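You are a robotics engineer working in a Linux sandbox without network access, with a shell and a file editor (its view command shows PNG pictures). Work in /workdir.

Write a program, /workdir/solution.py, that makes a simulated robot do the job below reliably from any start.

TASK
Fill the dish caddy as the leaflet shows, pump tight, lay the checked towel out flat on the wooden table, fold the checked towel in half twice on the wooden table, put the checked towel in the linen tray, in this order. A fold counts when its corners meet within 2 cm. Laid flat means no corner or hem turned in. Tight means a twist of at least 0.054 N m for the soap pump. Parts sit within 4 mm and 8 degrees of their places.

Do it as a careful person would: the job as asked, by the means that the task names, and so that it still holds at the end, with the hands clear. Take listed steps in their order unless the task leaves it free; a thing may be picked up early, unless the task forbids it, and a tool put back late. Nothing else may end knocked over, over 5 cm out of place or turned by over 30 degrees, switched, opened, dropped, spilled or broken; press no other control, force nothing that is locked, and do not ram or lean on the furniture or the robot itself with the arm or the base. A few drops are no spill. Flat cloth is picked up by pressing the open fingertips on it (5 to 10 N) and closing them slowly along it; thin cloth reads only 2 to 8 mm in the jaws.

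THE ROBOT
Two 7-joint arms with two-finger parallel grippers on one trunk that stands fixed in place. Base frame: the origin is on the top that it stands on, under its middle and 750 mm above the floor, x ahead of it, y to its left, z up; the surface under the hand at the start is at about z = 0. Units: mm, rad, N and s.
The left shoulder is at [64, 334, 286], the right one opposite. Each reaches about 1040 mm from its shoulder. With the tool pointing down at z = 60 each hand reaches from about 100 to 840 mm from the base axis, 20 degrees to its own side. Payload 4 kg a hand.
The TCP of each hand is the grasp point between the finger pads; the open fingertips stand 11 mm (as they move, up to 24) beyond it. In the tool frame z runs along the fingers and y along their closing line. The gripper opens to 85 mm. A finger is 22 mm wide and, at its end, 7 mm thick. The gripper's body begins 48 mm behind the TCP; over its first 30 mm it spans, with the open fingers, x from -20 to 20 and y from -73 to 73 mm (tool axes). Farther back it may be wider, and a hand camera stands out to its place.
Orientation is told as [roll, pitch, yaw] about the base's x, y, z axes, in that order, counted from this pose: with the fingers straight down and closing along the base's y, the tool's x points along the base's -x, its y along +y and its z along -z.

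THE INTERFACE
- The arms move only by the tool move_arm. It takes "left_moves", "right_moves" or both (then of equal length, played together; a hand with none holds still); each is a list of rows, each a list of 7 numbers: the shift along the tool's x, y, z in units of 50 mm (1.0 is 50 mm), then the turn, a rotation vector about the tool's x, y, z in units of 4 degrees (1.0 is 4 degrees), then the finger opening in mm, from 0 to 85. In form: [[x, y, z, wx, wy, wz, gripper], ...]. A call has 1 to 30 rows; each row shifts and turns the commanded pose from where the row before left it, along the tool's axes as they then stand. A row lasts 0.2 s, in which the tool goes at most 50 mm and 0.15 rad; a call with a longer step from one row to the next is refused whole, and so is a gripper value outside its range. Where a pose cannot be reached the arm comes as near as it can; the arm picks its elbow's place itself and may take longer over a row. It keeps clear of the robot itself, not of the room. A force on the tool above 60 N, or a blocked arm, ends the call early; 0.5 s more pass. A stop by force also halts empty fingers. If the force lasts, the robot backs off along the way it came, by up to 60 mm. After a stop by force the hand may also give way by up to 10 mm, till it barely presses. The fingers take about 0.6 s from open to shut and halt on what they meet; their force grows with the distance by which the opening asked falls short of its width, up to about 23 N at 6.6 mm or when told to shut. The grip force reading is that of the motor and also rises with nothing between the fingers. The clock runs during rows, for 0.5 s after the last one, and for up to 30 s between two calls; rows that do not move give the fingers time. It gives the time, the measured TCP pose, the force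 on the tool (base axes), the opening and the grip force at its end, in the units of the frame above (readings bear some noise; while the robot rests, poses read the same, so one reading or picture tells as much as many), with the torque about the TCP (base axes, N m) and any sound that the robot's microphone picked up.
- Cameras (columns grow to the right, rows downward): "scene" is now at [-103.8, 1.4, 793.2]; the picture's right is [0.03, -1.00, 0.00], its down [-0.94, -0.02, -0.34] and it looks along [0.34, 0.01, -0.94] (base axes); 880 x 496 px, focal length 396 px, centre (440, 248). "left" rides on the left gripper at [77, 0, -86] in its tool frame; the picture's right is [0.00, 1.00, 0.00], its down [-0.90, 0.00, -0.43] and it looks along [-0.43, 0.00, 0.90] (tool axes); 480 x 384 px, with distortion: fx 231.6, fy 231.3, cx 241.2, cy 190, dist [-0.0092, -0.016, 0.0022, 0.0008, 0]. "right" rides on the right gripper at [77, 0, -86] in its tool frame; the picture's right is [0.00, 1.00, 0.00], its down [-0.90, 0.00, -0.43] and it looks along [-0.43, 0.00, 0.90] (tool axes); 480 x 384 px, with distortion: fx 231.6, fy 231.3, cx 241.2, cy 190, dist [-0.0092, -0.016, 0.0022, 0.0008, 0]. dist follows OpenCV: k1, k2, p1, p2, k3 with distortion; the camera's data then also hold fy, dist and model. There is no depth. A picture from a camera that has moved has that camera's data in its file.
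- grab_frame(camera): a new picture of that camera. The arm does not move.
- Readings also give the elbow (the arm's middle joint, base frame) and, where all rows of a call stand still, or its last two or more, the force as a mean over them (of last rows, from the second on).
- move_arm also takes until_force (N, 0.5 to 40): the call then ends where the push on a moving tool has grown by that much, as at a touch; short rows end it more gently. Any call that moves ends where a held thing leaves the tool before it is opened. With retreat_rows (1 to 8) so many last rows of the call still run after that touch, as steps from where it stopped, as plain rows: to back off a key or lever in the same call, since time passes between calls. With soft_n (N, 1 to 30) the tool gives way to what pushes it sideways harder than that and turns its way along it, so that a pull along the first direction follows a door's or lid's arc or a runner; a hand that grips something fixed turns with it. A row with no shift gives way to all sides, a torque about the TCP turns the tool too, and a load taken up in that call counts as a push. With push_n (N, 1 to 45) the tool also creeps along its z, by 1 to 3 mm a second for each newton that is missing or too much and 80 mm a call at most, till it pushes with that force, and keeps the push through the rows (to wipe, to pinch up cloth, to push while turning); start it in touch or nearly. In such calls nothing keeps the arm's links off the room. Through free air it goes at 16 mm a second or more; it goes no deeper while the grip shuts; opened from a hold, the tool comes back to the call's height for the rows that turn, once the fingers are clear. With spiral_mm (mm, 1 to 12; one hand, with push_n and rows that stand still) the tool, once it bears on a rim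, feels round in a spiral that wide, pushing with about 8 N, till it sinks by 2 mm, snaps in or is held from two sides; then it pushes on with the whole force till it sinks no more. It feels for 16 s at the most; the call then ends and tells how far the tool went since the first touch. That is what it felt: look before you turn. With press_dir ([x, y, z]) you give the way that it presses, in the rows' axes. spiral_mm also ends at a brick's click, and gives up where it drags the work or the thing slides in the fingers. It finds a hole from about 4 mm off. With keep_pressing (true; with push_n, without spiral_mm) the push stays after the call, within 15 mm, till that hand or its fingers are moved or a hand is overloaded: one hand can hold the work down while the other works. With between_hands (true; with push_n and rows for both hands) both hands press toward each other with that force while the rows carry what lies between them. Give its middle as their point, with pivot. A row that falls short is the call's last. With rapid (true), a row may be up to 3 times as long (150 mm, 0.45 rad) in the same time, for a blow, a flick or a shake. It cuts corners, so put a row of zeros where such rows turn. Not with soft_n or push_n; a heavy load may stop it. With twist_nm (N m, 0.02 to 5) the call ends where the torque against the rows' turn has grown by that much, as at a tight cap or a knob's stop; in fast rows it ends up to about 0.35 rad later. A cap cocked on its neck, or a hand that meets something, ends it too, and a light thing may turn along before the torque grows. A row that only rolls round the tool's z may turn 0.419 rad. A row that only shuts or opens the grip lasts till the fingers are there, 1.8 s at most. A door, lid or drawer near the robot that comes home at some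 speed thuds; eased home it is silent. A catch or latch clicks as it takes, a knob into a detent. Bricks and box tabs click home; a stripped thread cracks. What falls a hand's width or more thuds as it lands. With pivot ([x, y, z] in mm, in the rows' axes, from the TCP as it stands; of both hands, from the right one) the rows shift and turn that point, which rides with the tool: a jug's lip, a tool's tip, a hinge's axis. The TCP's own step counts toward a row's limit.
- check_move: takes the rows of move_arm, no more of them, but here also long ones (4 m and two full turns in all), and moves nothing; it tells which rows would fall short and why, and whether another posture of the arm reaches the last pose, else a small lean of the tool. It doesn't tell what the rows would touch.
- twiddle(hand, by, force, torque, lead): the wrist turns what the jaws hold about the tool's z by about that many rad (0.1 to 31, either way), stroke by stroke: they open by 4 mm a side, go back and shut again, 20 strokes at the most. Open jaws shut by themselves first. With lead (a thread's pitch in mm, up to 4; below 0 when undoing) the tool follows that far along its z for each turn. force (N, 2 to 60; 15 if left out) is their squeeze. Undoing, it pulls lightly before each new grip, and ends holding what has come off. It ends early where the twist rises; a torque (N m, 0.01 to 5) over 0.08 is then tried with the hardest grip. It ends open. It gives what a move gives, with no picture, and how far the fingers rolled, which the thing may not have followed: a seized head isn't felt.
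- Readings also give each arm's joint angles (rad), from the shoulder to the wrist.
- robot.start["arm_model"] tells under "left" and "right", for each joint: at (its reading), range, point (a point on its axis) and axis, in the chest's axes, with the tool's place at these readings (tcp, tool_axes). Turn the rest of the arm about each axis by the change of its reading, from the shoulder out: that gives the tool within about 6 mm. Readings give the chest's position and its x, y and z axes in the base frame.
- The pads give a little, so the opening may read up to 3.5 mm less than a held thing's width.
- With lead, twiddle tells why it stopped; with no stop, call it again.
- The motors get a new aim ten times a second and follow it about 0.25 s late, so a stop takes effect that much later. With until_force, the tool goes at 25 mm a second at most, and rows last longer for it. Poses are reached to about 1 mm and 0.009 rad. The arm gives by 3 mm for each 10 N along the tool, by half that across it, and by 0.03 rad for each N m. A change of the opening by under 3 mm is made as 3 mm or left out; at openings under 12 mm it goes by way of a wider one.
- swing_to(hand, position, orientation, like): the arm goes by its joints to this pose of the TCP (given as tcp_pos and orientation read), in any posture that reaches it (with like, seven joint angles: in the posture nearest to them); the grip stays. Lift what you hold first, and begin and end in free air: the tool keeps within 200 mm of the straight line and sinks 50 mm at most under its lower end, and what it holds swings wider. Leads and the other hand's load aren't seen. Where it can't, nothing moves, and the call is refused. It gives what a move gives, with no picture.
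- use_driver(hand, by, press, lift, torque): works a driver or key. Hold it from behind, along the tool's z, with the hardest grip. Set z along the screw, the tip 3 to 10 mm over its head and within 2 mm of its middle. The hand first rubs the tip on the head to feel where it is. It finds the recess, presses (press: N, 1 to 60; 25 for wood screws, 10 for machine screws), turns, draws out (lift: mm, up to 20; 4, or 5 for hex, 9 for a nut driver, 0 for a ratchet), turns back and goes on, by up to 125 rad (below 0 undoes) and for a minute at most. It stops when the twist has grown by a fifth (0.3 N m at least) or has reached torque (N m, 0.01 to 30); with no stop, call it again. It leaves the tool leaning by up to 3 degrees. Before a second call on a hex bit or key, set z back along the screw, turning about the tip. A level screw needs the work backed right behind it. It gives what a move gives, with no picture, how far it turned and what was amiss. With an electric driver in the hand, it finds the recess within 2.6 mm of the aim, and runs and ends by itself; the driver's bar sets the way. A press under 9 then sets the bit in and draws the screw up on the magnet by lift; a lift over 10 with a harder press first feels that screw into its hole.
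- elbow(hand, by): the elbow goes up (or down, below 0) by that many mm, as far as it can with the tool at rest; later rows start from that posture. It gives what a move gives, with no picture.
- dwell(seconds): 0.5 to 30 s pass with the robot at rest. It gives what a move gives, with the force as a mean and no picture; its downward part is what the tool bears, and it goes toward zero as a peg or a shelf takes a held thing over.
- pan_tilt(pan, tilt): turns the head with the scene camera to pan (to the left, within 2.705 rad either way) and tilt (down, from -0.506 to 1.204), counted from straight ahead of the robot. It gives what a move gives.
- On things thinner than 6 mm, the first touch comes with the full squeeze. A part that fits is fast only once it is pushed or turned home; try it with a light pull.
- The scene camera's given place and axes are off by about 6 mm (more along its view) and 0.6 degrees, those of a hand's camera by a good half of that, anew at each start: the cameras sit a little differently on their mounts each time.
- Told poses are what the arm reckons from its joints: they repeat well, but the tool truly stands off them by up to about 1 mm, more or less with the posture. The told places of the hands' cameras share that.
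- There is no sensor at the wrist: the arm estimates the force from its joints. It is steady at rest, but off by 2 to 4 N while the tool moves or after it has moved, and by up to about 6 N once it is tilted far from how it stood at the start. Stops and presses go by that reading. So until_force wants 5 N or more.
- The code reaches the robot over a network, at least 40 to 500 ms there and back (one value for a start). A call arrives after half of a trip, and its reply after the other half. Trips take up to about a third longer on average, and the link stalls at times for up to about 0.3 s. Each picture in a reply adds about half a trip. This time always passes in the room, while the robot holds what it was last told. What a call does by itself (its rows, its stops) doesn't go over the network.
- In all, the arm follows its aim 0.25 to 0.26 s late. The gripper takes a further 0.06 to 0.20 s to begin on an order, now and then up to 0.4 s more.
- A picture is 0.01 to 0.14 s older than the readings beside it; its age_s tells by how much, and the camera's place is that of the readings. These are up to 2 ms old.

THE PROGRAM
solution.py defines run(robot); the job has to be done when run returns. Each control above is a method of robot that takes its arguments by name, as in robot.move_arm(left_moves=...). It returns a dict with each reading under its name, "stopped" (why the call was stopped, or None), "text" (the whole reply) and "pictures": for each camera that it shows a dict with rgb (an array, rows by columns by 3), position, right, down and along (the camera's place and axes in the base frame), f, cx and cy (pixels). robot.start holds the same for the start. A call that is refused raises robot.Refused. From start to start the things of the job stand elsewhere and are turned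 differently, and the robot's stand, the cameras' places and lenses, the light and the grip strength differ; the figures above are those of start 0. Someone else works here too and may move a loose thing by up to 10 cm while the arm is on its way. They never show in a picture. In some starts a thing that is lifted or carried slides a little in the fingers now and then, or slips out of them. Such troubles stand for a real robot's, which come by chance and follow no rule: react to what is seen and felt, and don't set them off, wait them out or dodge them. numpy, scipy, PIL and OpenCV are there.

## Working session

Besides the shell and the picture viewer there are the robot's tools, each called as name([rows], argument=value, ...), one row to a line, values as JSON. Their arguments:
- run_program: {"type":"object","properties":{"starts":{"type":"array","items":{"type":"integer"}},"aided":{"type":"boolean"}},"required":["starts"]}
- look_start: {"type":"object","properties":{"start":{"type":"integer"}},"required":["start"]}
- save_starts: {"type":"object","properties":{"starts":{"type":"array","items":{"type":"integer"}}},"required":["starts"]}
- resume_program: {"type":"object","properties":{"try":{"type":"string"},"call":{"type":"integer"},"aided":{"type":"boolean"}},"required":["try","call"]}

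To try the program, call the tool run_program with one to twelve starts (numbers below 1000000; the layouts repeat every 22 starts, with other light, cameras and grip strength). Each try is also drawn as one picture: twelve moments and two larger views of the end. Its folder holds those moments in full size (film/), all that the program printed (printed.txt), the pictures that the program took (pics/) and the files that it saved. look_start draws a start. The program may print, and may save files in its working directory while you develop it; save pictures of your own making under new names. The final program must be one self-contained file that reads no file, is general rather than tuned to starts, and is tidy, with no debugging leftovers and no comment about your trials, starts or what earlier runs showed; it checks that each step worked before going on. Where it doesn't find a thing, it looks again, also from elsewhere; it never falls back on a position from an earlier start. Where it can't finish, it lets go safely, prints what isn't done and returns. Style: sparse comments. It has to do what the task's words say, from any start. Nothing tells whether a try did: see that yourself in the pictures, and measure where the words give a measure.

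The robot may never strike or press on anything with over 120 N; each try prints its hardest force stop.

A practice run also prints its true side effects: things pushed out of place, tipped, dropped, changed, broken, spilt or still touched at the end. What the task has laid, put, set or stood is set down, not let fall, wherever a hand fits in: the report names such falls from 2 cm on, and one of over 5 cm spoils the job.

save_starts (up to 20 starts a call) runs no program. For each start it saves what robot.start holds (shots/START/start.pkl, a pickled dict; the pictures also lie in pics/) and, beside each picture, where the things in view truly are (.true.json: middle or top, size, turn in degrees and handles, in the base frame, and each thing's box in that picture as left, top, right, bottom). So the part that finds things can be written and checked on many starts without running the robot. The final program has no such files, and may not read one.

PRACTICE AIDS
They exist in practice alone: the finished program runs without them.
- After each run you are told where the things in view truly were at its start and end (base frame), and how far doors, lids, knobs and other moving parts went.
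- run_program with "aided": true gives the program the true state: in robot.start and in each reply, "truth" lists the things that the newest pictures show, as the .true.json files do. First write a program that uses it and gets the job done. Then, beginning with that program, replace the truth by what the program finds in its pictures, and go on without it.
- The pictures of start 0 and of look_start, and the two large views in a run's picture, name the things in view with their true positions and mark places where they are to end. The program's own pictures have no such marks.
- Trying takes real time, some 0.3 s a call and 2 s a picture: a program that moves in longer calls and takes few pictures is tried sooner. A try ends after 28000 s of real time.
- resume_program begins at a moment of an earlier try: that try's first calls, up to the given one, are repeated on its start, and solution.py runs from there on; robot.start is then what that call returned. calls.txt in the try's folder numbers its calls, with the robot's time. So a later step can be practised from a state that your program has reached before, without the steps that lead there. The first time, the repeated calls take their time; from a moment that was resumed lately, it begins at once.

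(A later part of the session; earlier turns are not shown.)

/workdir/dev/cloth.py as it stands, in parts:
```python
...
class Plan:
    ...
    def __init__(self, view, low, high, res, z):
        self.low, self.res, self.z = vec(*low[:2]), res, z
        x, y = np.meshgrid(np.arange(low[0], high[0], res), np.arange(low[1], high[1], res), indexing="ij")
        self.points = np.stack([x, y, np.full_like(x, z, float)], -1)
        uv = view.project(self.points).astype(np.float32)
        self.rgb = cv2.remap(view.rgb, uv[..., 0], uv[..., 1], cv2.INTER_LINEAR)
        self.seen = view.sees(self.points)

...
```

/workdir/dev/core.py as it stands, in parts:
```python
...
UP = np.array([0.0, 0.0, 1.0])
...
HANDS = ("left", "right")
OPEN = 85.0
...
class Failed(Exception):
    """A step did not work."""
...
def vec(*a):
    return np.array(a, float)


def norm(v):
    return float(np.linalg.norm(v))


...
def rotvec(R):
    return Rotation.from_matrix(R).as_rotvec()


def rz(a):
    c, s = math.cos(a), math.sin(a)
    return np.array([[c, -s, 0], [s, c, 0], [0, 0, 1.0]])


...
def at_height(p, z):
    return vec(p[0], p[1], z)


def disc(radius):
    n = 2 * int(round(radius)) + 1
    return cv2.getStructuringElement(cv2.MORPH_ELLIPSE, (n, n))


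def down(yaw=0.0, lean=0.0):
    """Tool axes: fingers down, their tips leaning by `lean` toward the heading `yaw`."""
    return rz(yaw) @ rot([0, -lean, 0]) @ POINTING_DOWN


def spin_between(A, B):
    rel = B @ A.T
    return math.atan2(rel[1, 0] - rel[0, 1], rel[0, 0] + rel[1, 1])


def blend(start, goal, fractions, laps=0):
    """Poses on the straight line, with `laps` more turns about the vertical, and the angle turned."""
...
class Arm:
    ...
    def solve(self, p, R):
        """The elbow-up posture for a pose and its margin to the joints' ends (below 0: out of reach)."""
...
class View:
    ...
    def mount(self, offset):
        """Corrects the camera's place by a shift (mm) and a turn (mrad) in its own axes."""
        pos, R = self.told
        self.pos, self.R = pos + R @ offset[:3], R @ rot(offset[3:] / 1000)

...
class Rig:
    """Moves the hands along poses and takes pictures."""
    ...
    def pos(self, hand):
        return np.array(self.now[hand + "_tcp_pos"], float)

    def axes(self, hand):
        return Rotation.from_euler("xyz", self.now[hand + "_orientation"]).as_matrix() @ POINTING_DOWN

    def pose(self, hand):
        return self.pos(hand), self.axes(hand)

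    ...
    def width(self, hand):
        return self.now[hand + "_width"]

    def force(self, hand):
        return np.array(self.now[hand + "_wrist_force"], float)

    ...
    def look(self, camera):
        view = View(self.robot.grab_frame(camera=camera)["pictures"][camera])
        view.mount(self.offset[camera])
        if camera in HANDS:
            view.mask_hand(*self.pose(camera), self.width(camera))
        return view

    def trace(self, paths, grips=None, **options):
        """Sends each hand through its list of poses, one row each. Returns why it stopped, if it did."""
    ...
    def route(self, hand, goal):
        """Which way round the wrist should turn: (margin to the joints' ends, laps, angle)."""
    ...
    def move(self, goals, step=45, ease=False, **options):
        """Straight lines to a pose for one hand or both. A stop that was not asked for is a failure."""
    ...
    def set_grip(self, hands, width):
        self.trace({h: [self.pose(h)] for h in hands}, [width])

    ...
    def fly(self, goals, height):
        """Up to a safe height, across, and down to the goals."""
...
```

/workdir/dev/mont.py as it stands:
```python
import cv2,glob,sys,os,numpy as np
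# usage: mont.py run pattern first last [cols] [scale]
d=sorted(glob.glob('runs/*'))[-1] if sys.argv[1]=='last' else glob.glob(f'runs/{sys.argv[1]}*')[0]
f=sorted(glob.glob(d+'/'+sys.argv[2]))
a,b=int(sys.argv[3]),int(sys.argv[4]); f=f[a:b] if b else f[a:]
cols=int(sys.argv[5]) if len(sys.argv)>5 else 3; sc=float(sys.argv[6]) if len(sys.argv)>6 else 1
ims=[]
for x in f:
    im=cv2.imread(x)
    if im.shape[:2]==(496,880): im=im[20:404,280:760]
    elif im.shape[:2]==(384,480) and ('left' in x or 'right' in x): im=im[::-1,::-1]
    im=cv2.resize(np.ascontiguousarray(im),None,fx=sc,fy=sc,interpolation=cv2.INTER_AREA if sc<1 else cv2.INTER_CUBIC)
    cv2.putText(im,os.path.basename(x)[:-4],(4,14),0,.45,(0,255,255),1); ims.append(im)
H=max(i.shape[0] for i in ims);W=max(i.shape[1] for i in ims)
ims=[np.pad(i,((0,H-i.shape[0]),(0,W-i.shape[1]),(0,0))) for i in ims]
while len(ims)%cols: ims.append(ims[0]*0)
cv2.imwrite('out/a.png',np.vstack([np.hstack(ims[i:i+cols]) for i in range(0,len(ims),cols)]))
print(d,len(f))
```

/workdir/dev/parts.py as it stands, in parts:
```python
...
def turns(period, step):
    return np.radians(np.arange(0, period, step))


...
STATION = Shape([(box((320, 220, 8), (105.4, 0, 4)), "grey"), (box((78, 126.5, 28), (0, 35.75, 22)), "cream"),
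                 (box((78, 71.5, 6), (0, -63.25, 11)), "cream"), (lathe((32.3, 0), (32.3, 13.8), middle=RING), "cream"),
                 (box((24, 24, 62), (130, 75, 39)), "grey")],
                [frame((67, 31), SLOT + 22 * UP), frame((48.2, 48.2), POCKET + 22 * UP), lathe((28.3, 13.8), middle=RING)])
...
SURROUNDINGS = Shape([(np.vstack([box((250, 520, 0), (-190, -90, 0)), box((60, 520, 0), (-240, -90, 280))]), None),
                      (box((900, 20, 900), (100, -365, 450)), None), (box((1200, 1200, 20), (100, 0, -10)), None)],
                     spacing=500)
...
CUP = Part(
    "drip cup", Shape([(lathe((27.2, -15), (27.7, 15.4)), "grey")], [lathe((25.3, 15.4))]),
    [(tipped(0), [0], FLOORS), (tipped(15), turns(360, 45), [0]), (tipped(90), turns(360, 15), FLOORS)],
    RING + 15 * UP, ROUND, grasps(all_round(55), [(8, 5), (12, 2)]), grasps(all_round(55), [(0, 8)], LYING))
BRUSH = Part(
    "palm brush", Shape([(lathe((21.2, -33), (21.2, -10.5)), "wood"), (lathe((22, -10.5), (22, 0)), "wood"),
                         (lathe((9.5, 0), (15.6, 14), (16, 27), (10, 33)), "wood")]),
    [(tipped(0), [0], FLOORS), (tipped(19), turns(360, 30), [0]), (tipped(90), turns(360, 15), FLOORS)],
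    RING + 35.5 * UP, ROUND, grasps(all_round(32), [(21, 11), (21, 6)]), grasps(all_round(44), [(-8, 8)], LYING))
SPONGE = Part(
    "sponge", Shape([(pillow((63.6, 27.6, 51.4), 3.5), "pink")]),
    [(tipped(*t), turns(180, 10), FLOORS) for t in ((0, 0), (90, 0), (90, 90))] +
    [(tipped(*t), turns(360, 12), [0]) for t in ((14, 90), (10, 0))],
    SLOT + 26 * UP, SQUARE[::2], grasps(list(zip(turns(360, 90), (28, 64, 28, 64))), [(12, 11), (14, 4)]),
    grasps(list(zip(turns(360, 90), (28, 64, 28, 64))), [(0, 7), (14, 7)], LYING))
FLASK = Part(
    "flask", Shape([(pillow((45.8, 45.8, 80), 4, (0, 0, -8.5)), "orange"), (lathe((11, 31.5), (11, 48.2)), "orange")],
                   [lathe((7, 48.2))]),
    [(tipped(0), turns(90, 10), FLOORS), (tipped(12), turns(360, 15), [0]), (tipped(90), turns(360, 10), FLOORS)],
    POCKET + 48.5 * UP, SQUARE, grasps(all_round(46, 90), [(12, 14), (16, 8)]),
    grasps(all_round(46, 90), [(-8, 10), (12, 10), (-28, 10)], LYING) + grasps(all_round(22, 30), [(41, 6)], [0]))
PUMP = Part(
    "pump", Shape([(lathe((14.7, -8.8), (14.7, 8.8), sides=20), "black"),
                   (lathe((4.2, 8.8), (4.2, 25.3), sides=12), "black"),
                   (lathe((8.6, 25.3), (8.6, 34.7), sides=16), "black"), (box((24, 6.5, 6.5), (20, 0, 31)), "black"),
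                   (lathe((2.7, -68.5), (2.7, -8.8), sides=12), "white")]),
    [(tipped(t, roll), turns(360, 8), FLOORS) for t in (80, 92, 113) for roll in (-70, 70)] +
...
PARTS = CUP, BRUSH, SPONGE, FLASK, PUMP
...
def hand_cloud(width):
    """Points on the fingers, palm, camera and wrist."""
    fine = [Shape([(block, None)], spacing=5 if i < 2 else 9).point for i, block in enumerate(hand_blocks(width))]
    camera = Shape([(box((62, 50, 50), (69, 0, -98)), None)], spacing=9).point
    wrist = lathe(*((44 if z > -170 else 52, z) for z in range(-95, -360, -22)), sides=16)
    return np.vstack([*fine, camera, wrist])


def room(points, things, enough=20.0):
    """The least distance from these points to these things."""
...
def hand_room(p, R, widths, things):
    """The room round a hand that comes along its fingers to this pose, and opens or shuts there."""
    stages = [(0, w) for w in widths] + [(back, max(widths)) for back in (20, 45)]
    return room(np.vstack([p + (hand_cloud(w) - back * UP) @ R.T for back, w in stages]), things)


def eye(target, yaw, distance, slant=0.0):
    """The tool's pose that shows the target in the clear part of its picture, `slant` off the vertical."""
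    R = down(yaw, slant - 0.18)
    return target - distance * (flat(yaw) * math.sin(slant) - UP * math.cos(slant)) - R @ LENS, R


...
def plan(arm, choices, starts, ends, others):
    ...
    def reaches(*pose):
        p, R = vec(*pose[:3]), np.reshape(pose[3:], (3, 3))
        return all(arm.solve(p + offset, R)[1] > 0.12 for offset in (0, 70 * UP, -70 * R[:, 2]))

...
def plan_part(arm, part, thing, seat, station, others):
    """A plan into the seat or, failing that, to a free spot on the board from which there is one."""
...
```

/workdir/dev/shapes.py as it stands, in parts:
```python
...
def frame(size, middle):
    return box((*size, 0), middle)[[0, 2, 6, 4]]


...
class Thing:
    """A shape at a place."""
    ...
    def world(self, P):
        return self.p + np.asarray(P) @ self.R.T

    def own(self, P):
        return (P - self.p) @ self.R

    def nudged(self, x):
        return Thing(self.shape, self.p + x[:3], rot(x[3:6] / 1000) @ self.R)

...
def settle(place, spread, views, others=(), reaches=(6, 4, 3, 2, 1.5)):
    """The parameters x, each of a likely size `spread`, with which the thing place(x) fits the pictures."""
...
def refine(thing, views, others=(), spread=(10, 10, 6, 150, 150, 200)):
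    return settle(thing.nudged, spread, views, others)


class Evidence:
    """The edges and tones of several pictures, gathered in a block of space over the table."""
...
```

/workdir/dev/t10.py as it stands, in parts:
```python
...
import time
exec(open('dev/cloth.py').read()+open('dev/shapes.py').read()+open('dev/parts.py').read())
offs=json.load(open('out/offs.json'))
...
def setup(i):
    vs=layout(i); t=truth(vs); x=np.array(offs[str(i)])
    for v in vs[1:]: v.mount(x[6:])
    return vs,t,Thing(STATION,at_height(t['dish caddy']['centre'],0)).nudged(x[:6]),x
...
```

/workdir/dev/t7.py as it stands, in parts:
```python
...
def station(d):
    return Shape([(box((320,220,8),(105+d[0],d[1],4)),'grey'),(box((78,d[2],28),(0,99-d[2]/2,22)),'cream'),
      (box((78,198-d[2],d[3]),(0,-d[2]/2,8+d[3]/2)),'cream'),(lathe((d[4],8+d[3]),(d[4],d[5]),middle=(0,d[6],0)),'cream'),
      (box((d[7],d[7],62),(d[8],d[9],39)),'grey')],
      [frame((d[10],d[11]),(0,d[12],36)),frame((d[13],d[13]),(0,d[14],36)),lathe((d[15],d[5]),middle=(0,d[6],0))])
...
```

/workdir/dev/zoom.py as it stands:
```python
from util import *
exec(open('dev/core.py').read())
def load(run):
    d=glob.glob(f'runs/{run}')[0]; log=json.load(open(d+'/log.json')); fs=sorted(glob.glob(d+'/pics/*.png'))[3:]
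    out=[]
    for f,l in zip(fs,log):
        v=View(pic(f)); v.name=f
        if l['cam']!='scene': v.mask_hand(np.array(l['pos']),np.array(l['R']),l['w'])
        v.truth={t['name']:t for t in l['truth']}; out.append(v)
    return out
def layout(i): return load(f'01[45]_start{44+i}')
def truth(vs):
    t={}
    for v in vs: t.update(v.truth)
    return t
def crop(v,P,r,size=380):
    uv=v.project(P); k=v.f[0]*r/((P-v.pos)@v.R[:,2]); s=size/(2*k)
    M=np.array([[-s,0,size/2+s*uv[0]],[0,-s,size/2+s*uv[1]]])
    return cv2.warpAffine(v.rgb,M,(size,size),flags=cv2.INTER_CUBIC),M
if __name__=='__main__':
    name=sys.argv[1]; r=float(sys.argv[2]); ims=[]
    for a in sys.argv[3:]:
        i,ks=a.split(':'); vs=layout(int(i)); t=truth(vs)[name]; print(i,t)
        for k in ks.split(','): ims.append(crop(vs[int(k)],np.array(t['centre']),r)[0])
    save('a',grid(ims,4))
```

```bash
cd /workdir; sed -i 's/R)\[1\] > 0.12 for offset/R)[1] > 0.07 for offset/' dev/parts.py
cat > dev/caddy.py <<'E'


# ---------------------------------------------------------------- filling the caddy

SURE = 0.36
OVERVIEW = [((170, 30, 30), 1.57, 330, -0.2), ((160, 0, 30), 2.3, 330, 0.1), ((180, 0, 30), 3.14, 300, 0.2),
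            ((160, 0, 30), 4.71, 330, 0.3)]
CLOSE_UP = [((0, 0, 30), 3.14, 210, 0.1), ((0, 0, 30), 1.9, 230, 0.1)]


class Caddy:
    """Finds the caddy and its parts and puts them together with the right hand."""

    def __init__(self, rig):
        self.rig, self.hand, self.arm = rig, "right", rig.arm["right"]
        self.station, self.things, self.done = None, {}, []

    def others(self, part):
        return [self.station, Thing(SURROUNDINGS, self.station.p, self.station.R),
                *(thing for name, thing in self.things.items() if name != part.name)]

    def screens(self, part):
        return [thing for thing in self.others(part) if thing.shape is not SURROUNDINGS]

    def views(self, looks, shift=(0, 0, 0)):
        views = []
        for target, yaw, distance, slant in looks:
            for lean in (0, -0.25, 0.25):
                p, R = eye(self.station.world(vec(*target) + shift), yaw, distance, slant + lean)
                if self.arm.solve(p, R)[1] > 0.07 and hand_room(p, R, [OPEN], self.others(CUP)) > 12:
                    self.rig.fly({self.hand: (p, R)}, 160)
                    views.append(self.rig.look(self.hand))
                    break
        return views

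    def find_station(self):
        """Finds the board, then fits it and the hand camera's true mount to a round of pictures."""
        rig = self.rig
        for attempt, (y, yaw) in enumerate(((-230, 1.57), (-500, 1.57), (-600, 3.14), (-250, 3.14))):
            rig.fly({self.hand: (vec(450, y, 330), down(yaw, -0.2 * bool(attempt)))}, 300)
            view = rig.look(self.hand if attempt else "scene")
            guesses = Evidence([view], (120, -860), (560, 200), STATION.tones, 4, 76).guesses(
                STATION, [(np.eye(3), turns(360, 5), [0])], 3)
            self.station = max((refine(g, [view], spread=(15, 15, 0.01, 0.01, 0.01, 80)) for g in guesses),
                               key=lambda t: t.score)
            if self.station.score < 0.25:
                continue
            self.rig.set_grip([self.hand], OPEN)
            guess, views = self.station, self.views(OVERVIEW + CLOSE_UP)

            def place(x):
                rig.offset[self.hand] = x[6:]
                for v in views:
                    v.mount(x[6:])
                return guess.nudged(x)

            self.station = settle(place, (15, 15, 0.01, 0.01, 0.01, 40, 3, 3, 4, 6, 6, 6), views,
                                  reaches=(16, 12, 8, 6, 4, 3, 2, 1.5))
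            if self.station.score > SURE:
                return views[:len(OVERVIEW)]
        raise Failed("the caddy was not found")

    def search(self, part, evidence, views):
        screens = self.screens(part)
        found = [refine(guess, views, screens) for guess in evidence.guesses(part.shape, part.rests, 8)]
        if part is PUMP:
            best = max(found, key=lambda t: t.score)
            found += [refine(Thing(part.shape, best.p, best.R @ rz(a)), views, screens) for a in turns(360, 45)]
        if part.name in self.things:
            found.append(refine(self.things[part.name], views, screens))
        free = [t for t in found if room(t.world(np.vstack(part.shape.cores)), screens) > -2 or self.seated(part, t)]
        return max(free, key=lambda t: t.score, default=None)

    def survey(self, views=None):
        """Finds every part that is not yet in the caddy, looking farther afield for those that are missing."""
        wanted = [part for part in (FLASK, SPONGE, PUMP, CUP, BRUSH) if part.name not in self.done]
        if views is None:
            views = self.views(OVERVIEW[:1])
            if all(p.name in self.things and refine(self.things[p.name], views, self.screens(p),
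                                                    (1, 1, 1, 20, 20, 20)).score > SURE for p in wanted):
                return
            views += self.views(OVERVIEW[1:])
        for shift in ((0, 0, 0), (-110, 0, 0), (30, 190, 0), (0, -150, 0), (60, 0, 0), (-60, 330, 0)):
            if any(shift):
                views = self.views(OVERVIEW, shift)
            middle = self.station.world(vec(165, 10, 0) + shift)
            evidence = Evidence(views, middle - (190, 240, 0), middle + (190, 240, 0),
                                {tone for part in wanted for tone in part.shape.tones}, top=150)
            for part in list(wanted):
                thing = self.search(part, evidence, views)
                self.things.pop(part.name, None)
                if thing and thing.score > SURE:
                    self.things[part.name] = thing
                    wanted.remove(part)
            if not wanted:
                return
        if any(part is self.next_part() for part in wanted):
            raise Failed(f"the {self.next_part().name} was not found")

    def next_part(self):
        return next(part for part in PARTS if part.name not in self.done)

    def seat(self, part):
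        p = self.station.world(part.seat)
        if part is PUMP and FLASK.name in self.things:
            p = at_height(self.things[FLASK.name].world(48 * UP), p[2])
        return Thing(part.shape, p, self.station.R)

    def seated(self, part, thing):
        seat = self.seat(part)
        off = thing.p - seat.p
        tilt = min(thing.tilt(), math.pi - thing.tilt()) if part is SPONGE else thing.tilt()
        if part is PUMP:
            return norm(off[:2]) < 5 and -18 < off[2] < 8 and tilt < 0.2
        return norm(off[:2]) < 3.2 and abs(off[2]) < 4.5 and tilt < 0.1

    def in_hand(self, held):
        """The pose of the held thing in the tool's frame, as the hand's camera shows it."""
        p, R = self.rig.pose(self.hand)
        view = self.rig.look(self.hand)
        fits = [settle(lambda x: (lambda t: Thing(t.shape, p + R @ t.p, R @ t.R))(guess.nudged(x)),
                       (4, 1, 4, 35, 120, 35), [view], reaches=(10, 7, 5, 3, 2, 1.5))
                for guess in (held.nudged(vec(0, 0, dz, 0, turn, 0))
                              for dz, turn in ((0, 0), (6, 0), (0, 200), (0, -200)))]
        best = max(fits, key=lambda t: t.score + 0.02 * (t is fits[0]))
        if best.score < 0.2:
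            raise Failed("the part is not seen in the hand")
        return Thing(held.shape, (best.p - p) @ R, R.T @ best.R)

    def take(self, part, start, grasp, opening):
        """Looks once more from close by, and grips. Returns the part's pose in the tool's frame."""
        rig, hand = self.rig, self.hand
        R = start.R @ grasp.R
        rig.fly({hand: (start.world(grasp.p) - 70 * R[:, 2], R)}, 160)
        start = refine(start, [rig.look(hand)], self.screens(part), (6, 6, 1.2, 25, 25, 100))
        if start.score < SURE * 0.85:
            raise Failed(f"the {part.name} is not where it was")
        p, R = start.world(grasp.p), start.R @ grasp.R
        rig.set_grip([hand], min(opening, OPEN))
        rig.move({hand: (p - 38 * R[:, 2], R)})
        if rig.move({hand: (p, R)}, step=10, until_force=11) and norm(rig.pos(hand) - p) > 3.5:
            raise Failed(f"the fingers met something on the way to the {part.name}")
        widths = [*np.arange(min(opening, OPEN) - 4, max(grasp.width - 8, 0), -4), max(grasp.width - 12, 0)]
        rig.trace({hand: [rig.pose(hand)] * (len(widths) + 2)}, widths + widths[-1:] * 2)
        if not max(grasp.width - 8, 1) < rig.width(hand) < grasp.width + 4:
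            raise Failed(f"the {part.name} is not between the fingers")
        p, R = rig.pose(hand)
        return Thing(part.shape, (start.p - p) @ R, R.T @ start.R)

    def tool_for(self, held, end, above=0.0):
        R = end.R @ held.R.T
        return end.p + above * UP - R @ held.p, R

    def carry(self, part, held, goal):
        """To the goal, no higher than the things on the way ask for."""
        rig, start = self.rig, self.rig.pose(self.hand)
        cloud = np.vstack([hand_cloud(round(rig.width(self.hand)))[::3], held.world(held.shape.point[::3])])
        laps = rig.route(self.hand, goal)[1]
        for height in range(int(start[0][2]) + 20, 260, 15):
            ends = [(at_height(p, max(p[2], height)), R) for p, R in (start, goal)]
            if all(room(p + cloud @ R.T, self.others(part)) > 11 for p, R in blend(*ends, np.linspace(0, 1, 30), laps)[0]):
                break
        rig.fly({self.hand: goal}, height)

    def lower(self, held, end, force=7):
        """Down till the held thing bears. Returns how far above the end it stands."""
        p, R = self.tool_for(held, end)
        self.rig.move({self.hand: (p - 3 * UP, R)}, step=8, until_force=force)
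        return self.rig.pos(self.hand)[2] - p[2]

    def feel(self, held, end):
        rig = self.rig
        rig.trace({self.hand: [rig.pose(self.hand)] * 2}, push_n=9, spiral_mm=4,
                  press_dir=(-UP @ rig.axes(self.hand)).tolist())
        return rig.pos(self.hand)[2] - self.tool_for(held, end)[0][2]

    def insert(self, part, held, end):
        rig, hand = self.rig, self.hand
        above = {CUP.name: 22, BRUSH.name: 36, PUMP.name: 72}.get(part.name, 31)
        self.carry(part, held, self.tool_for(held, end, above + 6))
        for _ in range(3):
            held = self.in_hand(held)
            rig.move({hand: self.tool_for(held, end, above)}, step=15)
            if part is PUMP:
                if self.lower(held, Thing(end.shape, end.p + 15 * UP, end.R)) > 6:
                    rig.shift([hand], (end.p[2] + above - rig.pos(hand)[2] - (rig.axes(hand) @ held.p)[2]) * UP, step=15)
                    continue
                held = self.in_hand(held)
                rig.move({hand: self.tool_for(held, end, 10)}, step=15)
            if self.lower(held, end) < 3.5 or self.feel(held, end) < 3.5:
                return True
            rig.move({hand: self.tool_for(held, end, above)}, step=15)
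        return False

    def let_go(self, width):
        rig, hand = self.rig, self.hand
        rig.trace({hand: [rig.pose(hand)] * 4}, [min(width + more, OPEN) for more in (0, 5, 10, 10)])
        rig.shift([hand], -55 * rig.axes(hand)[:, 2], step=20)
        rig.set_grip([hand], OPEN)

    def move_part(self, part):
        """One pick and place: into the seat, or to a spot with more room. Returns which it was."""
        (start, grasp, opening, end), direct = plan_part(
            self.arm, part, self.things[part.name], self.seat(part), self.station, self.others(part))
        held = self.take(part, start, grasp, opening)
        if direct and self.insert(part, held, end):
            self.things[part.name] = end
        else:
            end, direct = start if direct else end, False
            self.carry(part, held, self.tool_for(held, end, 18))
            self.lower(held, end)
            self.things[part.name] = end
        self.let_go(grasp.width)
        return direct

    def inspect(self, part):
        """Whether the part sits in its place, by two close looks."""
        target = self.station.own(self.seat(part).p)
        views = self.views([(target, yaw, 215, slant) for yaw, slant in ((3.14, 0.25), (1.7, 0.1))])
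        turns_ = part.alike[::3] if part is PUMP else [np.eye(3)]
        last = self.things[part.name]
        thing = max((refine(Thing(last.shape, last.p, last.R @ turn), views, self.screens(part), (4, 4, 4, 60, 60, 100))
                     for turn in turns_), key=lambda t: t.score)
        self.things[part.name] = thing
        return thing.score > SURE * 0.8 and self.seated(part, thing)

    def back_off(self):
        rig, hand = self.rig, self.hand
        rig.set_grip([hand], min(max(rig.width(hand), rig.grip[hand]) + 10, OPEN))
        if rig.pos(hand)[2] < 150:
            rig.shift([hand], -50 * rig.axes(hand)[:, 2], step=20, until_force=30)
        rig.set_grip([hand], OPEN)

    def fill(self):
        self.survey(self.find_station())
        for part in PARTS:
            for attempt in range(8):
                try:
                    if attempt or self.done:
                        self.survey()
                    if (self.seated(part, self.things[part.name]) or self.move_part(part)) and self.inspect(part):
                        self.done.append(part.name)
                        break
                except Failed as why:
                    print(f"{part.name}: {why}")
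                    self.back_off()
            else:
                raise Failed(f"the {part.name} could not be put in its place")
E
cat > dev/dbg.py <<'E'


def spy(cls,name,show):
    f=getattr(cls,name)
    def g(self,*a,**k):
        r=f(self,*a,**k); show(self,a,k,r); return r
    setattr(cls,name,g)
np.set_printoptions(precision=1,suppress=True,linewidth=200)
def T(t): return 'None' if t is None else f'{t.p} t{math.degrees(t.tilt()):.0f} s{t.score:.2f}'
LOG=open('log.txt','w')
def note(*a): print(*a,file=LOG,flush=True)
N=[0]
def _call(s,a,k,r):
    N[0]+=1
    opts={x:(round(v,2) if isinstance(v,float) else v) for x,v in k.items() if 'moves' not in x and x not in ('press_dir','like','position','orientation')}
    if r or opts:
        hs=[h for h in HANDS if h+'_moves' in k or k.get('hand')==h]
        extra=[l[:160] for l in s.now['text'].split('\n') if ':' not in l[:32] or 'sound' in l]
        note('  #%d t%.0f'%(N[0],s.now['t']),a[0],opts,*[f"{h[0]}{s.pos(h)} F{s.force(h)} w{s.width(h)}/{s.now[h+'_grip_force']}" for h in hs],(r or '')[:120],*extra)
spy(Rig,'call',_call)
spy(Rig,'look',lambda s,a,k,r:N.__setitem__(0,N[0]+1))
if 'Caddy' in globals():
    spy(Caddy,'find_station',lambda s,a,k,r:note('station',T(s.station),s.rig.offset['right']))
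    spy(Caddy,'search',lambda s,a,k,r:note('found',a[0].name,T(r)))
    spy(Caddy,'take',lambda s,a,k,r:note('took #%d'%N[0],a[0].name,'w',s.rig.width('right'),'held',r.p,rotvec(r.R)*57.3))
    spy(Caddy,'in_hand',lambda s,a,k,r:note('in hand #%d'%N[0],r.p-a[0].p,rotvec(r.R@a[0].R.T)*57.3))
    spy(Caddy,'lower',lambda s,a,k,r:note('lower %.1f'%r))
    spy(Caddy,'feel',lambda s,a,k,r:note('feel %.1f'%r))
    spy(Caddy,'inspect',lambda s,a,k,r:note('inspect #%d'%N[0],a[0].name,r,T(s.things[a[0].name]),s.things[a[0].name].p-s.seat(a[0]).p))
E
cat > dev/run_caddy.py <<'E'
def run(robot):
    rig=Rig(robot); rig.fly({'left':(vec(380,300,300),down(-1.57))},300)
    Caddy(rig).fill()
E
cat dev/core.py dev/shapes.py dev/parts.py dev/caddy.py dev/dbg.py dev/run_caddy.py > solution.py
cat > dev/t15.py <<'E'
from t10 import *
for i in range(22):
    vs,t,st,x=setup(i); v=vs[0]; t0=time.time()
    gs=Evidence([v],(120,-860),(560,200),STATION.tones,4,76).guesses(STATION,[(np.eye(3),turns(360,5),[0])],3)
    g=max((refine(g,[v],spread=(15,15,.01,.01,.01,80)) for g in gs),key=lambda t:t.score); views=[vs[k] for k in (2,3,4,7,9,10)]
    def place(x):
        for v in views: v.mount(x[6:])
        return g.nudged(x)
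    s=settle(place,(15,15,.01,.01,.01,40,3,3,4,6,6,6),views,reaches=(16,12,8,6,4,3,2,1.5))
    print(i,round(g.score,2),(g.p-st.p).round()[:2],round(spin_between(st.R,g.R),2),round(s.score,2),(s.p-st.p).round(1)[:2],round(time.time()-t0),end=' | ')
E
OMP_NUM_THREADS=1 python3 dev/t15.py
```

```text
0 0.5 [-12.  -0.] -0.01 0.5 [-0.1 -0. ] 1 | 1 0.29 [227. 688.] -3.08 0.0 [227.  687.6] 1 | 2 0.51 [-11. -13.] 0.0 0.54 [-0.1  0.2] 1 | 3 0.43 [ 12. -15.] 0.01 0.54 [-0.1  0. ] 1 | 4 0.25 [142. 647.] -3.0 0.0 [141.7 646.7] 1 | 5 0.23 [214. 654.] -3.0 0.0 [213.5 654.1] 1 | 6 0.35 [-44. 690.] -0.06 0.0 [-44.1 690. ] 1 | 7 0.37 [11.  2.] 0.01 0.53 [-0.4  0.2] 1 | 8 0.38 [-3. -1.] 0.01 0.58 [-0.1 -0.1] 1 | 9 0.39 [ 1. 13.] 0.0 0.56 [-0.2  0.1] 1 | 10 0.48 [7. 7.] 0.01 0.59 [-0.2 -0. ] 1 | 11 0.48 [ 5. -2.] 0.01 0.56 [-0.1  0.1] 1 | 12 0.45 [-6. -8.] -0.01 0.59 [-0.   0.1] 1 | 13 0.39 [  9. -15.] 0.0 0.58 [-0.1  0.1] 1 | 14 0.34 [-9.  9.] 0.01 0.59 [-0.  0.] 1 | 15 0.19 [78. 55.] -1.63 0.11 [71.7 54.5] 1 | 16 0.44 [13.  4.] 0.0 0.53 [-0.2  0.1] 1 | 17 0.27 [174. 637.] -3.13 0.0 [174.  637.4] 0 | 18 0.42 [8. 5.] 0.01 0.59 [-0.1  0. ] 1 | 19 0.27 [239. 638.] 2.99 0.0 [238.5 637.7] 1 | 20 0.39 [-1.  2.] -0.01 0.55 [-0.5  0. ] 1 | 21 0.33 [157. 666.] 2.84 0.0 [157.4 666.5] 0 | 
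```

```bash
cd /workdir; python3 - <<'E'
s=open('dev/caddy.py').read()
a=s.index("        for attempt, (y, yaw) in"); b=s.index("                STATION, [(np.eye(3)")
s=s[:a]+'''        for y, yaw in ((-520, 1.57), (-560, 2.8), (-350, 2.4), (-680, 1.3)):
            rig.fly({self.hand: eye(vec(390, y, 0), yaw, 420, -0.1)}, 300)
            view = rig.look(self.hand)
            guesses = Evidence([view], (120, y - 220), (560, y + 220), STATION.tones, 4, 76).guesses(
'''+s[b:]
s=s.replace("            self.rig.set_grip([self.hand], OPEN)\n            guess, views","            guess, views")
open('dev/caddy.py','w').write(s)
E
sed -i 's/v=vs\[0\]; t0/v=vs[2]; v.mount(np.zeros(6)); t0/; s/(120,-860),(560,200)/(120,-740),(560,-300)/; s/,round(spin_between.*/,end=" | ")/' dev/t15.py; OMP_NUM_THREADS=1 python3 dev/t15.py; cat dev/core.py dev/shapes.py dev/parts.py dev/caddy.py dev/dbg.py dev/run_caddy.py > solution.py
```

```text
0 0.34 [1. 3.] | 1 0.46 [1. 1.] | 2 0.33 [3. 3.] | 3 0.66 [-3. -1.] | 4 0.63 [ 3. -1.] | 5 0.43 [-0.  7.] | 6 0.46 [3. 2.] | 7 0.35 [-7. -6.] | 8 0.66 [ 2. -5.] | 9 0.66 [-0.  1.] | 10 0.65 [-7.  2.] | 11 0.67 [ 2. -3.] | 12 0.68 [ 4. -2.] | 13 0.72 [-2.  1.] | 14 0.41 [-0.  0.] | 15 0.57 [ 1. -1.] | 16 0.57 [-1. -0.] | 17 0.64 [-1. -1.] | 18 0.7 [ 2. -1.] | 19 0.42 [1. 2.] | 20 0.36 [2. 7.] | 21 0.42 [-1.  1.] | 
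```

run_program(starts=[1], aided=true)

```text
start 1: the program crashed; ended at 31 s after 19 calls; force stops 0; side effects: none; picture: runs/016_start1/film.png
truly, at the start (base frame, mm): drip cup middle [511.0, -626.0, 23.0], turned 0.0 degrees; palm brush middle [338.0, -488.0, 41.0], turned -78.0 degrees; dish sponge middle [444.0, -470.0, 34.0], turned -78.0 degrees; soap flask middle [536.0, -430.0, 53.0], turned 66.0 degrees; soap pump middle [405.0, -580.0, 20.0], turned 25.0 degrees; checked towel middle [367.0, -182.0, 20.0], its own corners [[379.0, -284.0, 1.0], [458.0, -228.0, 6.0], [250.0, -95.0, 1.0], [249.0, -77.0, 16.0]], 22% lying open; wooden table top [165.0, -230.0, 0.0], turned -90.0 degrees; towel tray top [357.0, 117.0, 4.0], turned 93.0 degrees; caddy leaflet middle [-2.0, -645.0, 133.0], turned 97.0 degrees; dish caddy middle [260.0, -560.0, 22.0], turned 90.0 degrees; linen tray middle [357.0, 117.0, 14.0], turned 93.0 degrees; caddy board middle [365.0, -560.0, 35.0], turned 90.0 degrees
truly, at the end (base frame, mm): drip cup middle [511.0, -626.0, 23.0], turned 0.0 degrees; palm brush middle [338.0, -488.0, 41.0], turned -78.0 degrees; dish sponge middle [444.0, -470.0, 34.0], turned -78.0 degrees; soap flask middle [536.0, -430.0, 53.0], turned 66.0 degrees; soap pump middle [405.0, -580.0, 20.0], turned 25.0 degrees; checked towel middle [367.0, -182.0, 20.0], its own corners [[379.0, -284.0, 1.0], [458.0, -228.0, 6.0], [250.0, -95.0, 1.0], [249.0, -77.0, 16.0]], 22% lying open; wooden table top [165.0, -230.0, 0.0], turned -90.0 degrees; towel tray top [357.0, 117.0, 4.0], turned 93.0 degrees; dish caddy middle [260.0, -560.0, 22.0], turned 90.0 degrees; caddy board middle [365.0, -560.0, 35.0], turned 90.0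 degrees; caddy leaflet middle [-2.0, -645.0, 133.0], turned 97.0 degrees; linen tray middle [357.0, 117.0, 14.0], turned 93.0 degrees
Traceback (most recent call last):
  File "solution.py", line 1063, in run
    Caddy(rig).fill()
    ~~~~~~~~~~~~~~~^^
  File "solution.py", line 1018, in fill
    self.survey(self.find_station())
    ~~~~~~~~~~~^^^^^^^^^^^^^^^^^^^^^
  File "solution.py", line 870, in survey
    evidence = Evidence(views, middle - (190, 240, 0), middle + (190, 240, 0),
  File "solution.py", line 554, in __init__
    self.grid = np.stack(np.meshgrid(*(np.arange(a, b, res) for a, b in zip(low, high)), [0.0], indexing="ij"), -1)[:, :, 0]
                ~~~~~~~~~~~~~~~~~~~~~~~~~~~~~~~~~~~~~~~~~~~~~~~~~~~~~~~~~~~~~~~~~~~~~~~~~~~~~~~~~~~~~~~~~~~~~~~~~~~^^^^^^^^^
IndexError: index 0 is out of bounds for axis 2 with size 0
```

```bash
cd /workdir; python3 - <<'E'
s=open('dev/shapes.py').read()
s=s.replace('''        self.grid = np.stack(np.meshgrid(*(np.arange(a, b, res) for a, b in zip(low, high)), [0.0], indexing="ij"), -1)[:, :, 0]
''','''        self.grid = level_grid(low, high, res, 0)
''')
open('dev/shapes.py','w').write(s)
s=open('dev/core.py').read()
s=s.replace('''def disc(''','''def level_grid(low, high, res, z):
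    x, y = np.meshgrid(np.arange(low[0], high[0], res), np.arange(low[1], high[1], res), indexing="ij")
    return np.stack([x, y, np.full(x.shape, float(z))], -1)


def disc(''')
open('dev/core.py','w').write(s)
s=open('dev/cloth.py').read()
s=s.replace('''        x, y = np.meshgrid(np.arange(low[0], high[0], res), np.arange(low[1], high[1], res), indexing="ij")
        self.points = np.stack([x, y, np.full_like(x, z, float)], -1)
''','''        self.points = level_grid(low, high, res, z)
''')
open('dev/cloth.py','w').write(s)
E
cat > dev/mk.sh <<'E'
cd /workdir/dev; cat core.py shapes.py parts.py caddy.py "$@" > ../solution.py; python3 -m pyflakes ../solution.py 2>/dev/null | head; python3 -c "import ast;ast.parse(open('../solution.py').read())"
E
sh dev/mk.sh dbg.py run_caddy.py
```

```text
(no output)
```

run_program(starts=[1], aided=true)

```text
start 1: the program crashed; ended at 281 s after 168 calls; force stops 0; side effects: none; picture: runs/017_start1/film.png
truly, at the start (base frame, mm): drip cup middle [511.0, -626.0, 23.0], turned 0.0 degrees; palm brush middle [338.0, -488.0, 41.0], turned -78.0 degrees; dish sponge middle [444.0, -470.0, 34.0], turned -78.0 degrees; soap flask middle [536.0, -430.0, 53.0], turned 66.0 degrees; soap pump middle [405.0, -580.0, 20.0], turned 25.0 degrees; checked towel middle [367.0, -182.0, 20.0], its own corners [[379.0, -284.0, 1.0], [458.0, -228.0, 6.0], [250.0, -95.0, 1.0], [249.0, -77.0, 16.0]], 22% lying open; wooden table top [165.0, -230.0, 0.0], turned -90.0 degrees; towel tray top [357.0, 117.0, 4.0], turned 93.0 degrees; caddy leaflet middle [-2.0, -645.0, 133.0], turned 97.0 degrees; dish caddy middle [260.0, -560.0, 22.0], turned 90.0 degrees; linen tray middle [357.0, 117.0, 14.0], turned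 93.0 degrees; caddy board middle [365.0, -560.0, 35.0], turned 90.0 degrees
truly, at the end (base frame, mm): drip cup middle [259.0, -625.0, 29.0], turned 0.0 degrees; palm brush middle [258.0, -624.0, 51.0], turned -79.0 degrees; dish sponge middle [444.0, -473.0, 34.0], turned -76.0 degrees; soap flask middle [536.0, -430.0, 53.0], turned 66.0 degrees; soap pump middle [405.0, -580.0, 20.0], turned 25.0 degrees; checked towel middle [367.0, -182.0, 20.0], its own corners [[379.0, -284.0, 1.0], [458.0, -228.0, 6.0], [250.0, -95.0, 1.0], [249.0, -77.0, 16.0]], 22% lying open; wooden table top [165.0, -230.0, 0.0], turned -90.0 degrees; towel tray top [357.0, 117.0, 4.0], turned 93.0 degrees; caddy board middle [365.0, -560.0, 35.0], turned 90.0 degrees; dish caddy middle [260.0, -560.0, 22.0], turned 90.0 degrees; linen tray middle [357.0, 117.0, 14.0], turned 93.0 degrees
sponge: the sponge is not between the fingers
sponge: the sponge is not between the fingers
sponge: the sponge is not between the fingers
sponge: the sponge is not between the fingers
sponge: the sponge is not between the fingers
sponge: the sponge is not between the fingers
sponge: the sponge is not between the fingers
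sponge: the sponge is not between the fingers
Traceback (most recent call last):
  File "solution.py", line 1068, in run
    Caddy(rig).fill()
    ~~~~~~~~~~~~~~~^^
  File "solution.py", line 1036, in fill
    raise Failed(f"the {part.name} could not be put in its place")
<run_path>.Failed: the sponge could not be put in its place
```

```bash
cd /workdir; cat runs/017*/log.txt
```

```text
  #13 t25 elbow {'hand': 'right', 'by': 24.86} r[ 420.3 -541.5  268.9] F[-0.1 -0.4 -0.2] w85.2/0.1 
station [ 258.2 -559.6   -0. ] t0 s0.59 [ 1.8 -0.1 -8.8  5.8 -4.7 -1.7]
found flask [ 534.4 -431.3   53.6] t13 s0.65
found sponge [ 442.8 -470.7   35. ] t1 s0.75
found pump [ 402.4 -598.7   23.9] t90 s0.73
found drip cup [ 508.8 -626.7   24.6] t1 s0.65
found palm brush [ 336.6 -488.3   42. ] t0 s0.62
  #25 t48 move_arm {'until_force': 11} r[ 510.1 -625.9   46. ] F[ 1.1 -0.6 -0.3] w73.2/0.0  right joints allow a turn about the tool's z of: [2.793, -4.887]
took #26 drip cup w 54.8 held [-0.2  0.7 22.7] [-127.4  127.1   -0.2]
in hand #30 [-0.9 -0.4  0.5] [-0.  -0.7  0. ]
  #32 t58 move_arm {'until_force': 7} r[ 258.3 -625.1   53.3] F[ 1.4 -0.2 -1.2] w54.8/21.3 stopped in row 4 (right hand): the force on the tool changed by as much as was asked; the commanded pose now lies on the right joints allow a turn about the tool's z of: [3.665, -4.887]
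lower 1.1
inspect #42 drip cup True [ 257.9 -625.    30.1] t0 s0.56 [-0.  -0.9  1.1]
  #51 t84 move_arm {'until_force': 11} r[ 338.3 -488.    76. ] F[ 0.2 -0.8  0. ] w50.0/0.1  right joints allow a turn about the tool's z of: [1.745, -6.283]
took #52 palm brush w 31.2 held [ 0.8 -0.2 33.7] [ 89.8 155.9  -0.4]
in hand #55 [-0.3 -0.  -0.4] [-0.1  0.4  0. ]
  #57 t93 move_arm {'until_force': 7} r[ 258.6 -623.2   85.3] F[-0.8  0.3  0.3] w31.2/21.3 stopped in row 5 (right hand): the force on the tool changed by as much as was asked; the commanded pose now lies on the right joints allow a turn about the tool's z of: [2.094, -6.283]
lower 2.5
inspect #65 palm brush True [ 256.9 -623.9   51.6] t1 s0.63 [-1.   0.3  2.1]
  #73 t120 move_arm {'until_force': 11} r[ 442.6 -470.5   59.2] F[ 0.  -0.1 -0.2] w46.0/0.1  right joints allow a turn about the tool's z of: [1.571, -6.283]
  #76 t126 move_arm {'until_force': 30} r[ 443.8 -470.8  109.9] F[-0.4 -0.4 -0.2] w29.2/0.0  right joints allow a turn about the tool's z of: [1.571, -6.283]
  #86 t141 move_arm {'until_force': 11} r[ 443.8 -471.4   58.7] F[-0.3 -0.4 -0.4] w45.6/0.1  right joints allow a turn about the tool's z of: [1.571, -6.283]
  #89 t149 move_arm {'until_force': 30} r[ 443.5 -472.   109.3] F[ 0.8 -1.5  0.1] w28.8/0.1  right joints allow a turn about the tool's z of: [1.571, -6.283]
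  #99 t163 move_arm {'until_force': 11} r[ 442.6 -472.1   59. ] F[-0.3  0.1  0.6] w46.4/0.0  right joints allow a turn about the tool's z of: [1.571, -6.283]
  #102 t170 move_arm {'until_force': 30} r[ 443.8 -473.1  109.1] F[-0.8 -1.1  0. ] w29.2/0.0  right joints allow a turn about the tool's z of: [1.571, -6.283]
  #112 t185 move_arm {'until_force': 11} r[ 443.  -472.4   59.9] F[-0.4 -0.9 -0.1] w46.0/0.0  right joints allow a turn about the tool's z of: [1.571, -6.283]
  #115 t192 move_arm {'until_force': 30} r[ 442.9 -473.9  110.1] F[ 0.1 -0.9  0.2] w29.2/0.1  right joints allow a turn about the tool's z of: [1.571, -6.283]
  #125 t207 move_arm {'until_force': 11} r[ 444.5 -472.9   59.9] F[ 1.  -0.8  0.6] w46.0/0.1  right joints allow a turn about the tool's z of: [1.571, -6.283]
  #128 t213 move_arm {'until_force': 30} r[ 444.  -473.9  110. ] F[ 0.2 -0.1 -0.9] w28.0/0.1  right joints allow a turn about the tool's z of: [1.571, -6.283]
  #138 t228 move_arm {'until_force': 11} r[ 443.3 -473.1   59.3] F[ 0.3 -1.3 -0.3] w46.4/0.1  right joints allow a turn about the tool's z of: [1.571, -6.283]
  #141 t236 move_arm {'until_force': 30} r[ 444.  -473.5  109.6] F[ 0.1 -0.9 -1.4] w29.2/0.0  right joints allow a turn about the tool's z of: [1.571, -6.283]
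  #151 t251 move_arm {'until_force': 11} r[ 442.4 -473.4   59.7] F[ 0.3 -0.2 -0.5] w46.0/0.1  right joints allow a turn about the tool's z of: [1.571, -6.283]
  #154 t257 move_arm {'until_force': 30} r[ 442.8 -473.7  110.2] F[-0.4 -0.4 -1.2] w29.2/0.0  right joints allow a turn about the tool's z of: [1.571, -6.283]
  #164 t272 move_arm {'until_force': 11} r[ 443.2 -473.4   60. ] F[ 0.7 -0.2  0.5] w46.4/0.0  right joints allow a turn about the tool's z of: [1.571, -6.283]
  #167 t279 move_arm {'until_force': 30} r[ 443.4 -473.8  110.3] F[ 0.8 -0.6 -1. ] w28.4/0.0  right joints allow a turn about the tool's z of: [1.571, -6.283]
```

```bash
cd /workdir; python3 - <<'E'
s=open('dev/caddy.py').read()
s=s.replace('''        if not max(grasp.width - 8, 1) < rig.width(hand) < grasp.width + 4:''','''        if not widths[-1] + 1.5 < rig.width(hand) < grasp.width + 4:''')
open('dev/caddy.py','w').write(s)
s=open('dev/dbg.py').read()
s=s.replace("if ':' not in l[:32] or 'sound' in l]","if (':' not in l[:32] or 'sound' in l) and 'joints allow' not in l]").replace("(r or '')[:120]","(r or '').replace('the force on the tool changed by as much as was asked; the commanded pose now lies on the','TOUCH')[:110]")
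s=s.replace("s.rig.width('right'),'held'","s.rig.width('right'),s.rig.now['right_grip_force'],'held'")
open('dev/dbg.py','w').write(s)
E
sh dev/mk.sh dbg.py run_caddy.py; ls runs/017*/pics | grep png | tr '\n' ' '; python3 dev/mont.py 017 'pics/*_right.png' 8 17 5 0.8; tail -3 runs/017*/calls.txt
```

```text
000_left.png 000_right.png 000_scene.png 006_right.png 008_right.png 010_right.png 013_right.png 016_right.png 021_right.png 024_right.png 028_right.png 038_right.png 049_right.png 052_right.png 056_right.png 060_right.png 069_right.png 079_right.png 081_right.png 084_right.png 087_right.png 100_right.png 103_right.png 115_right.png 119_right.png 130_right.png 134_right.png 145_right.png 149_right.png 160_right.png 163_right.png 175_right.png 178_right.png 189_right.png 193_right.png runs/017_start1 9
166 276.4 s move_arm
167 279.0 s move_arm
168 280.4 s move_arm
```

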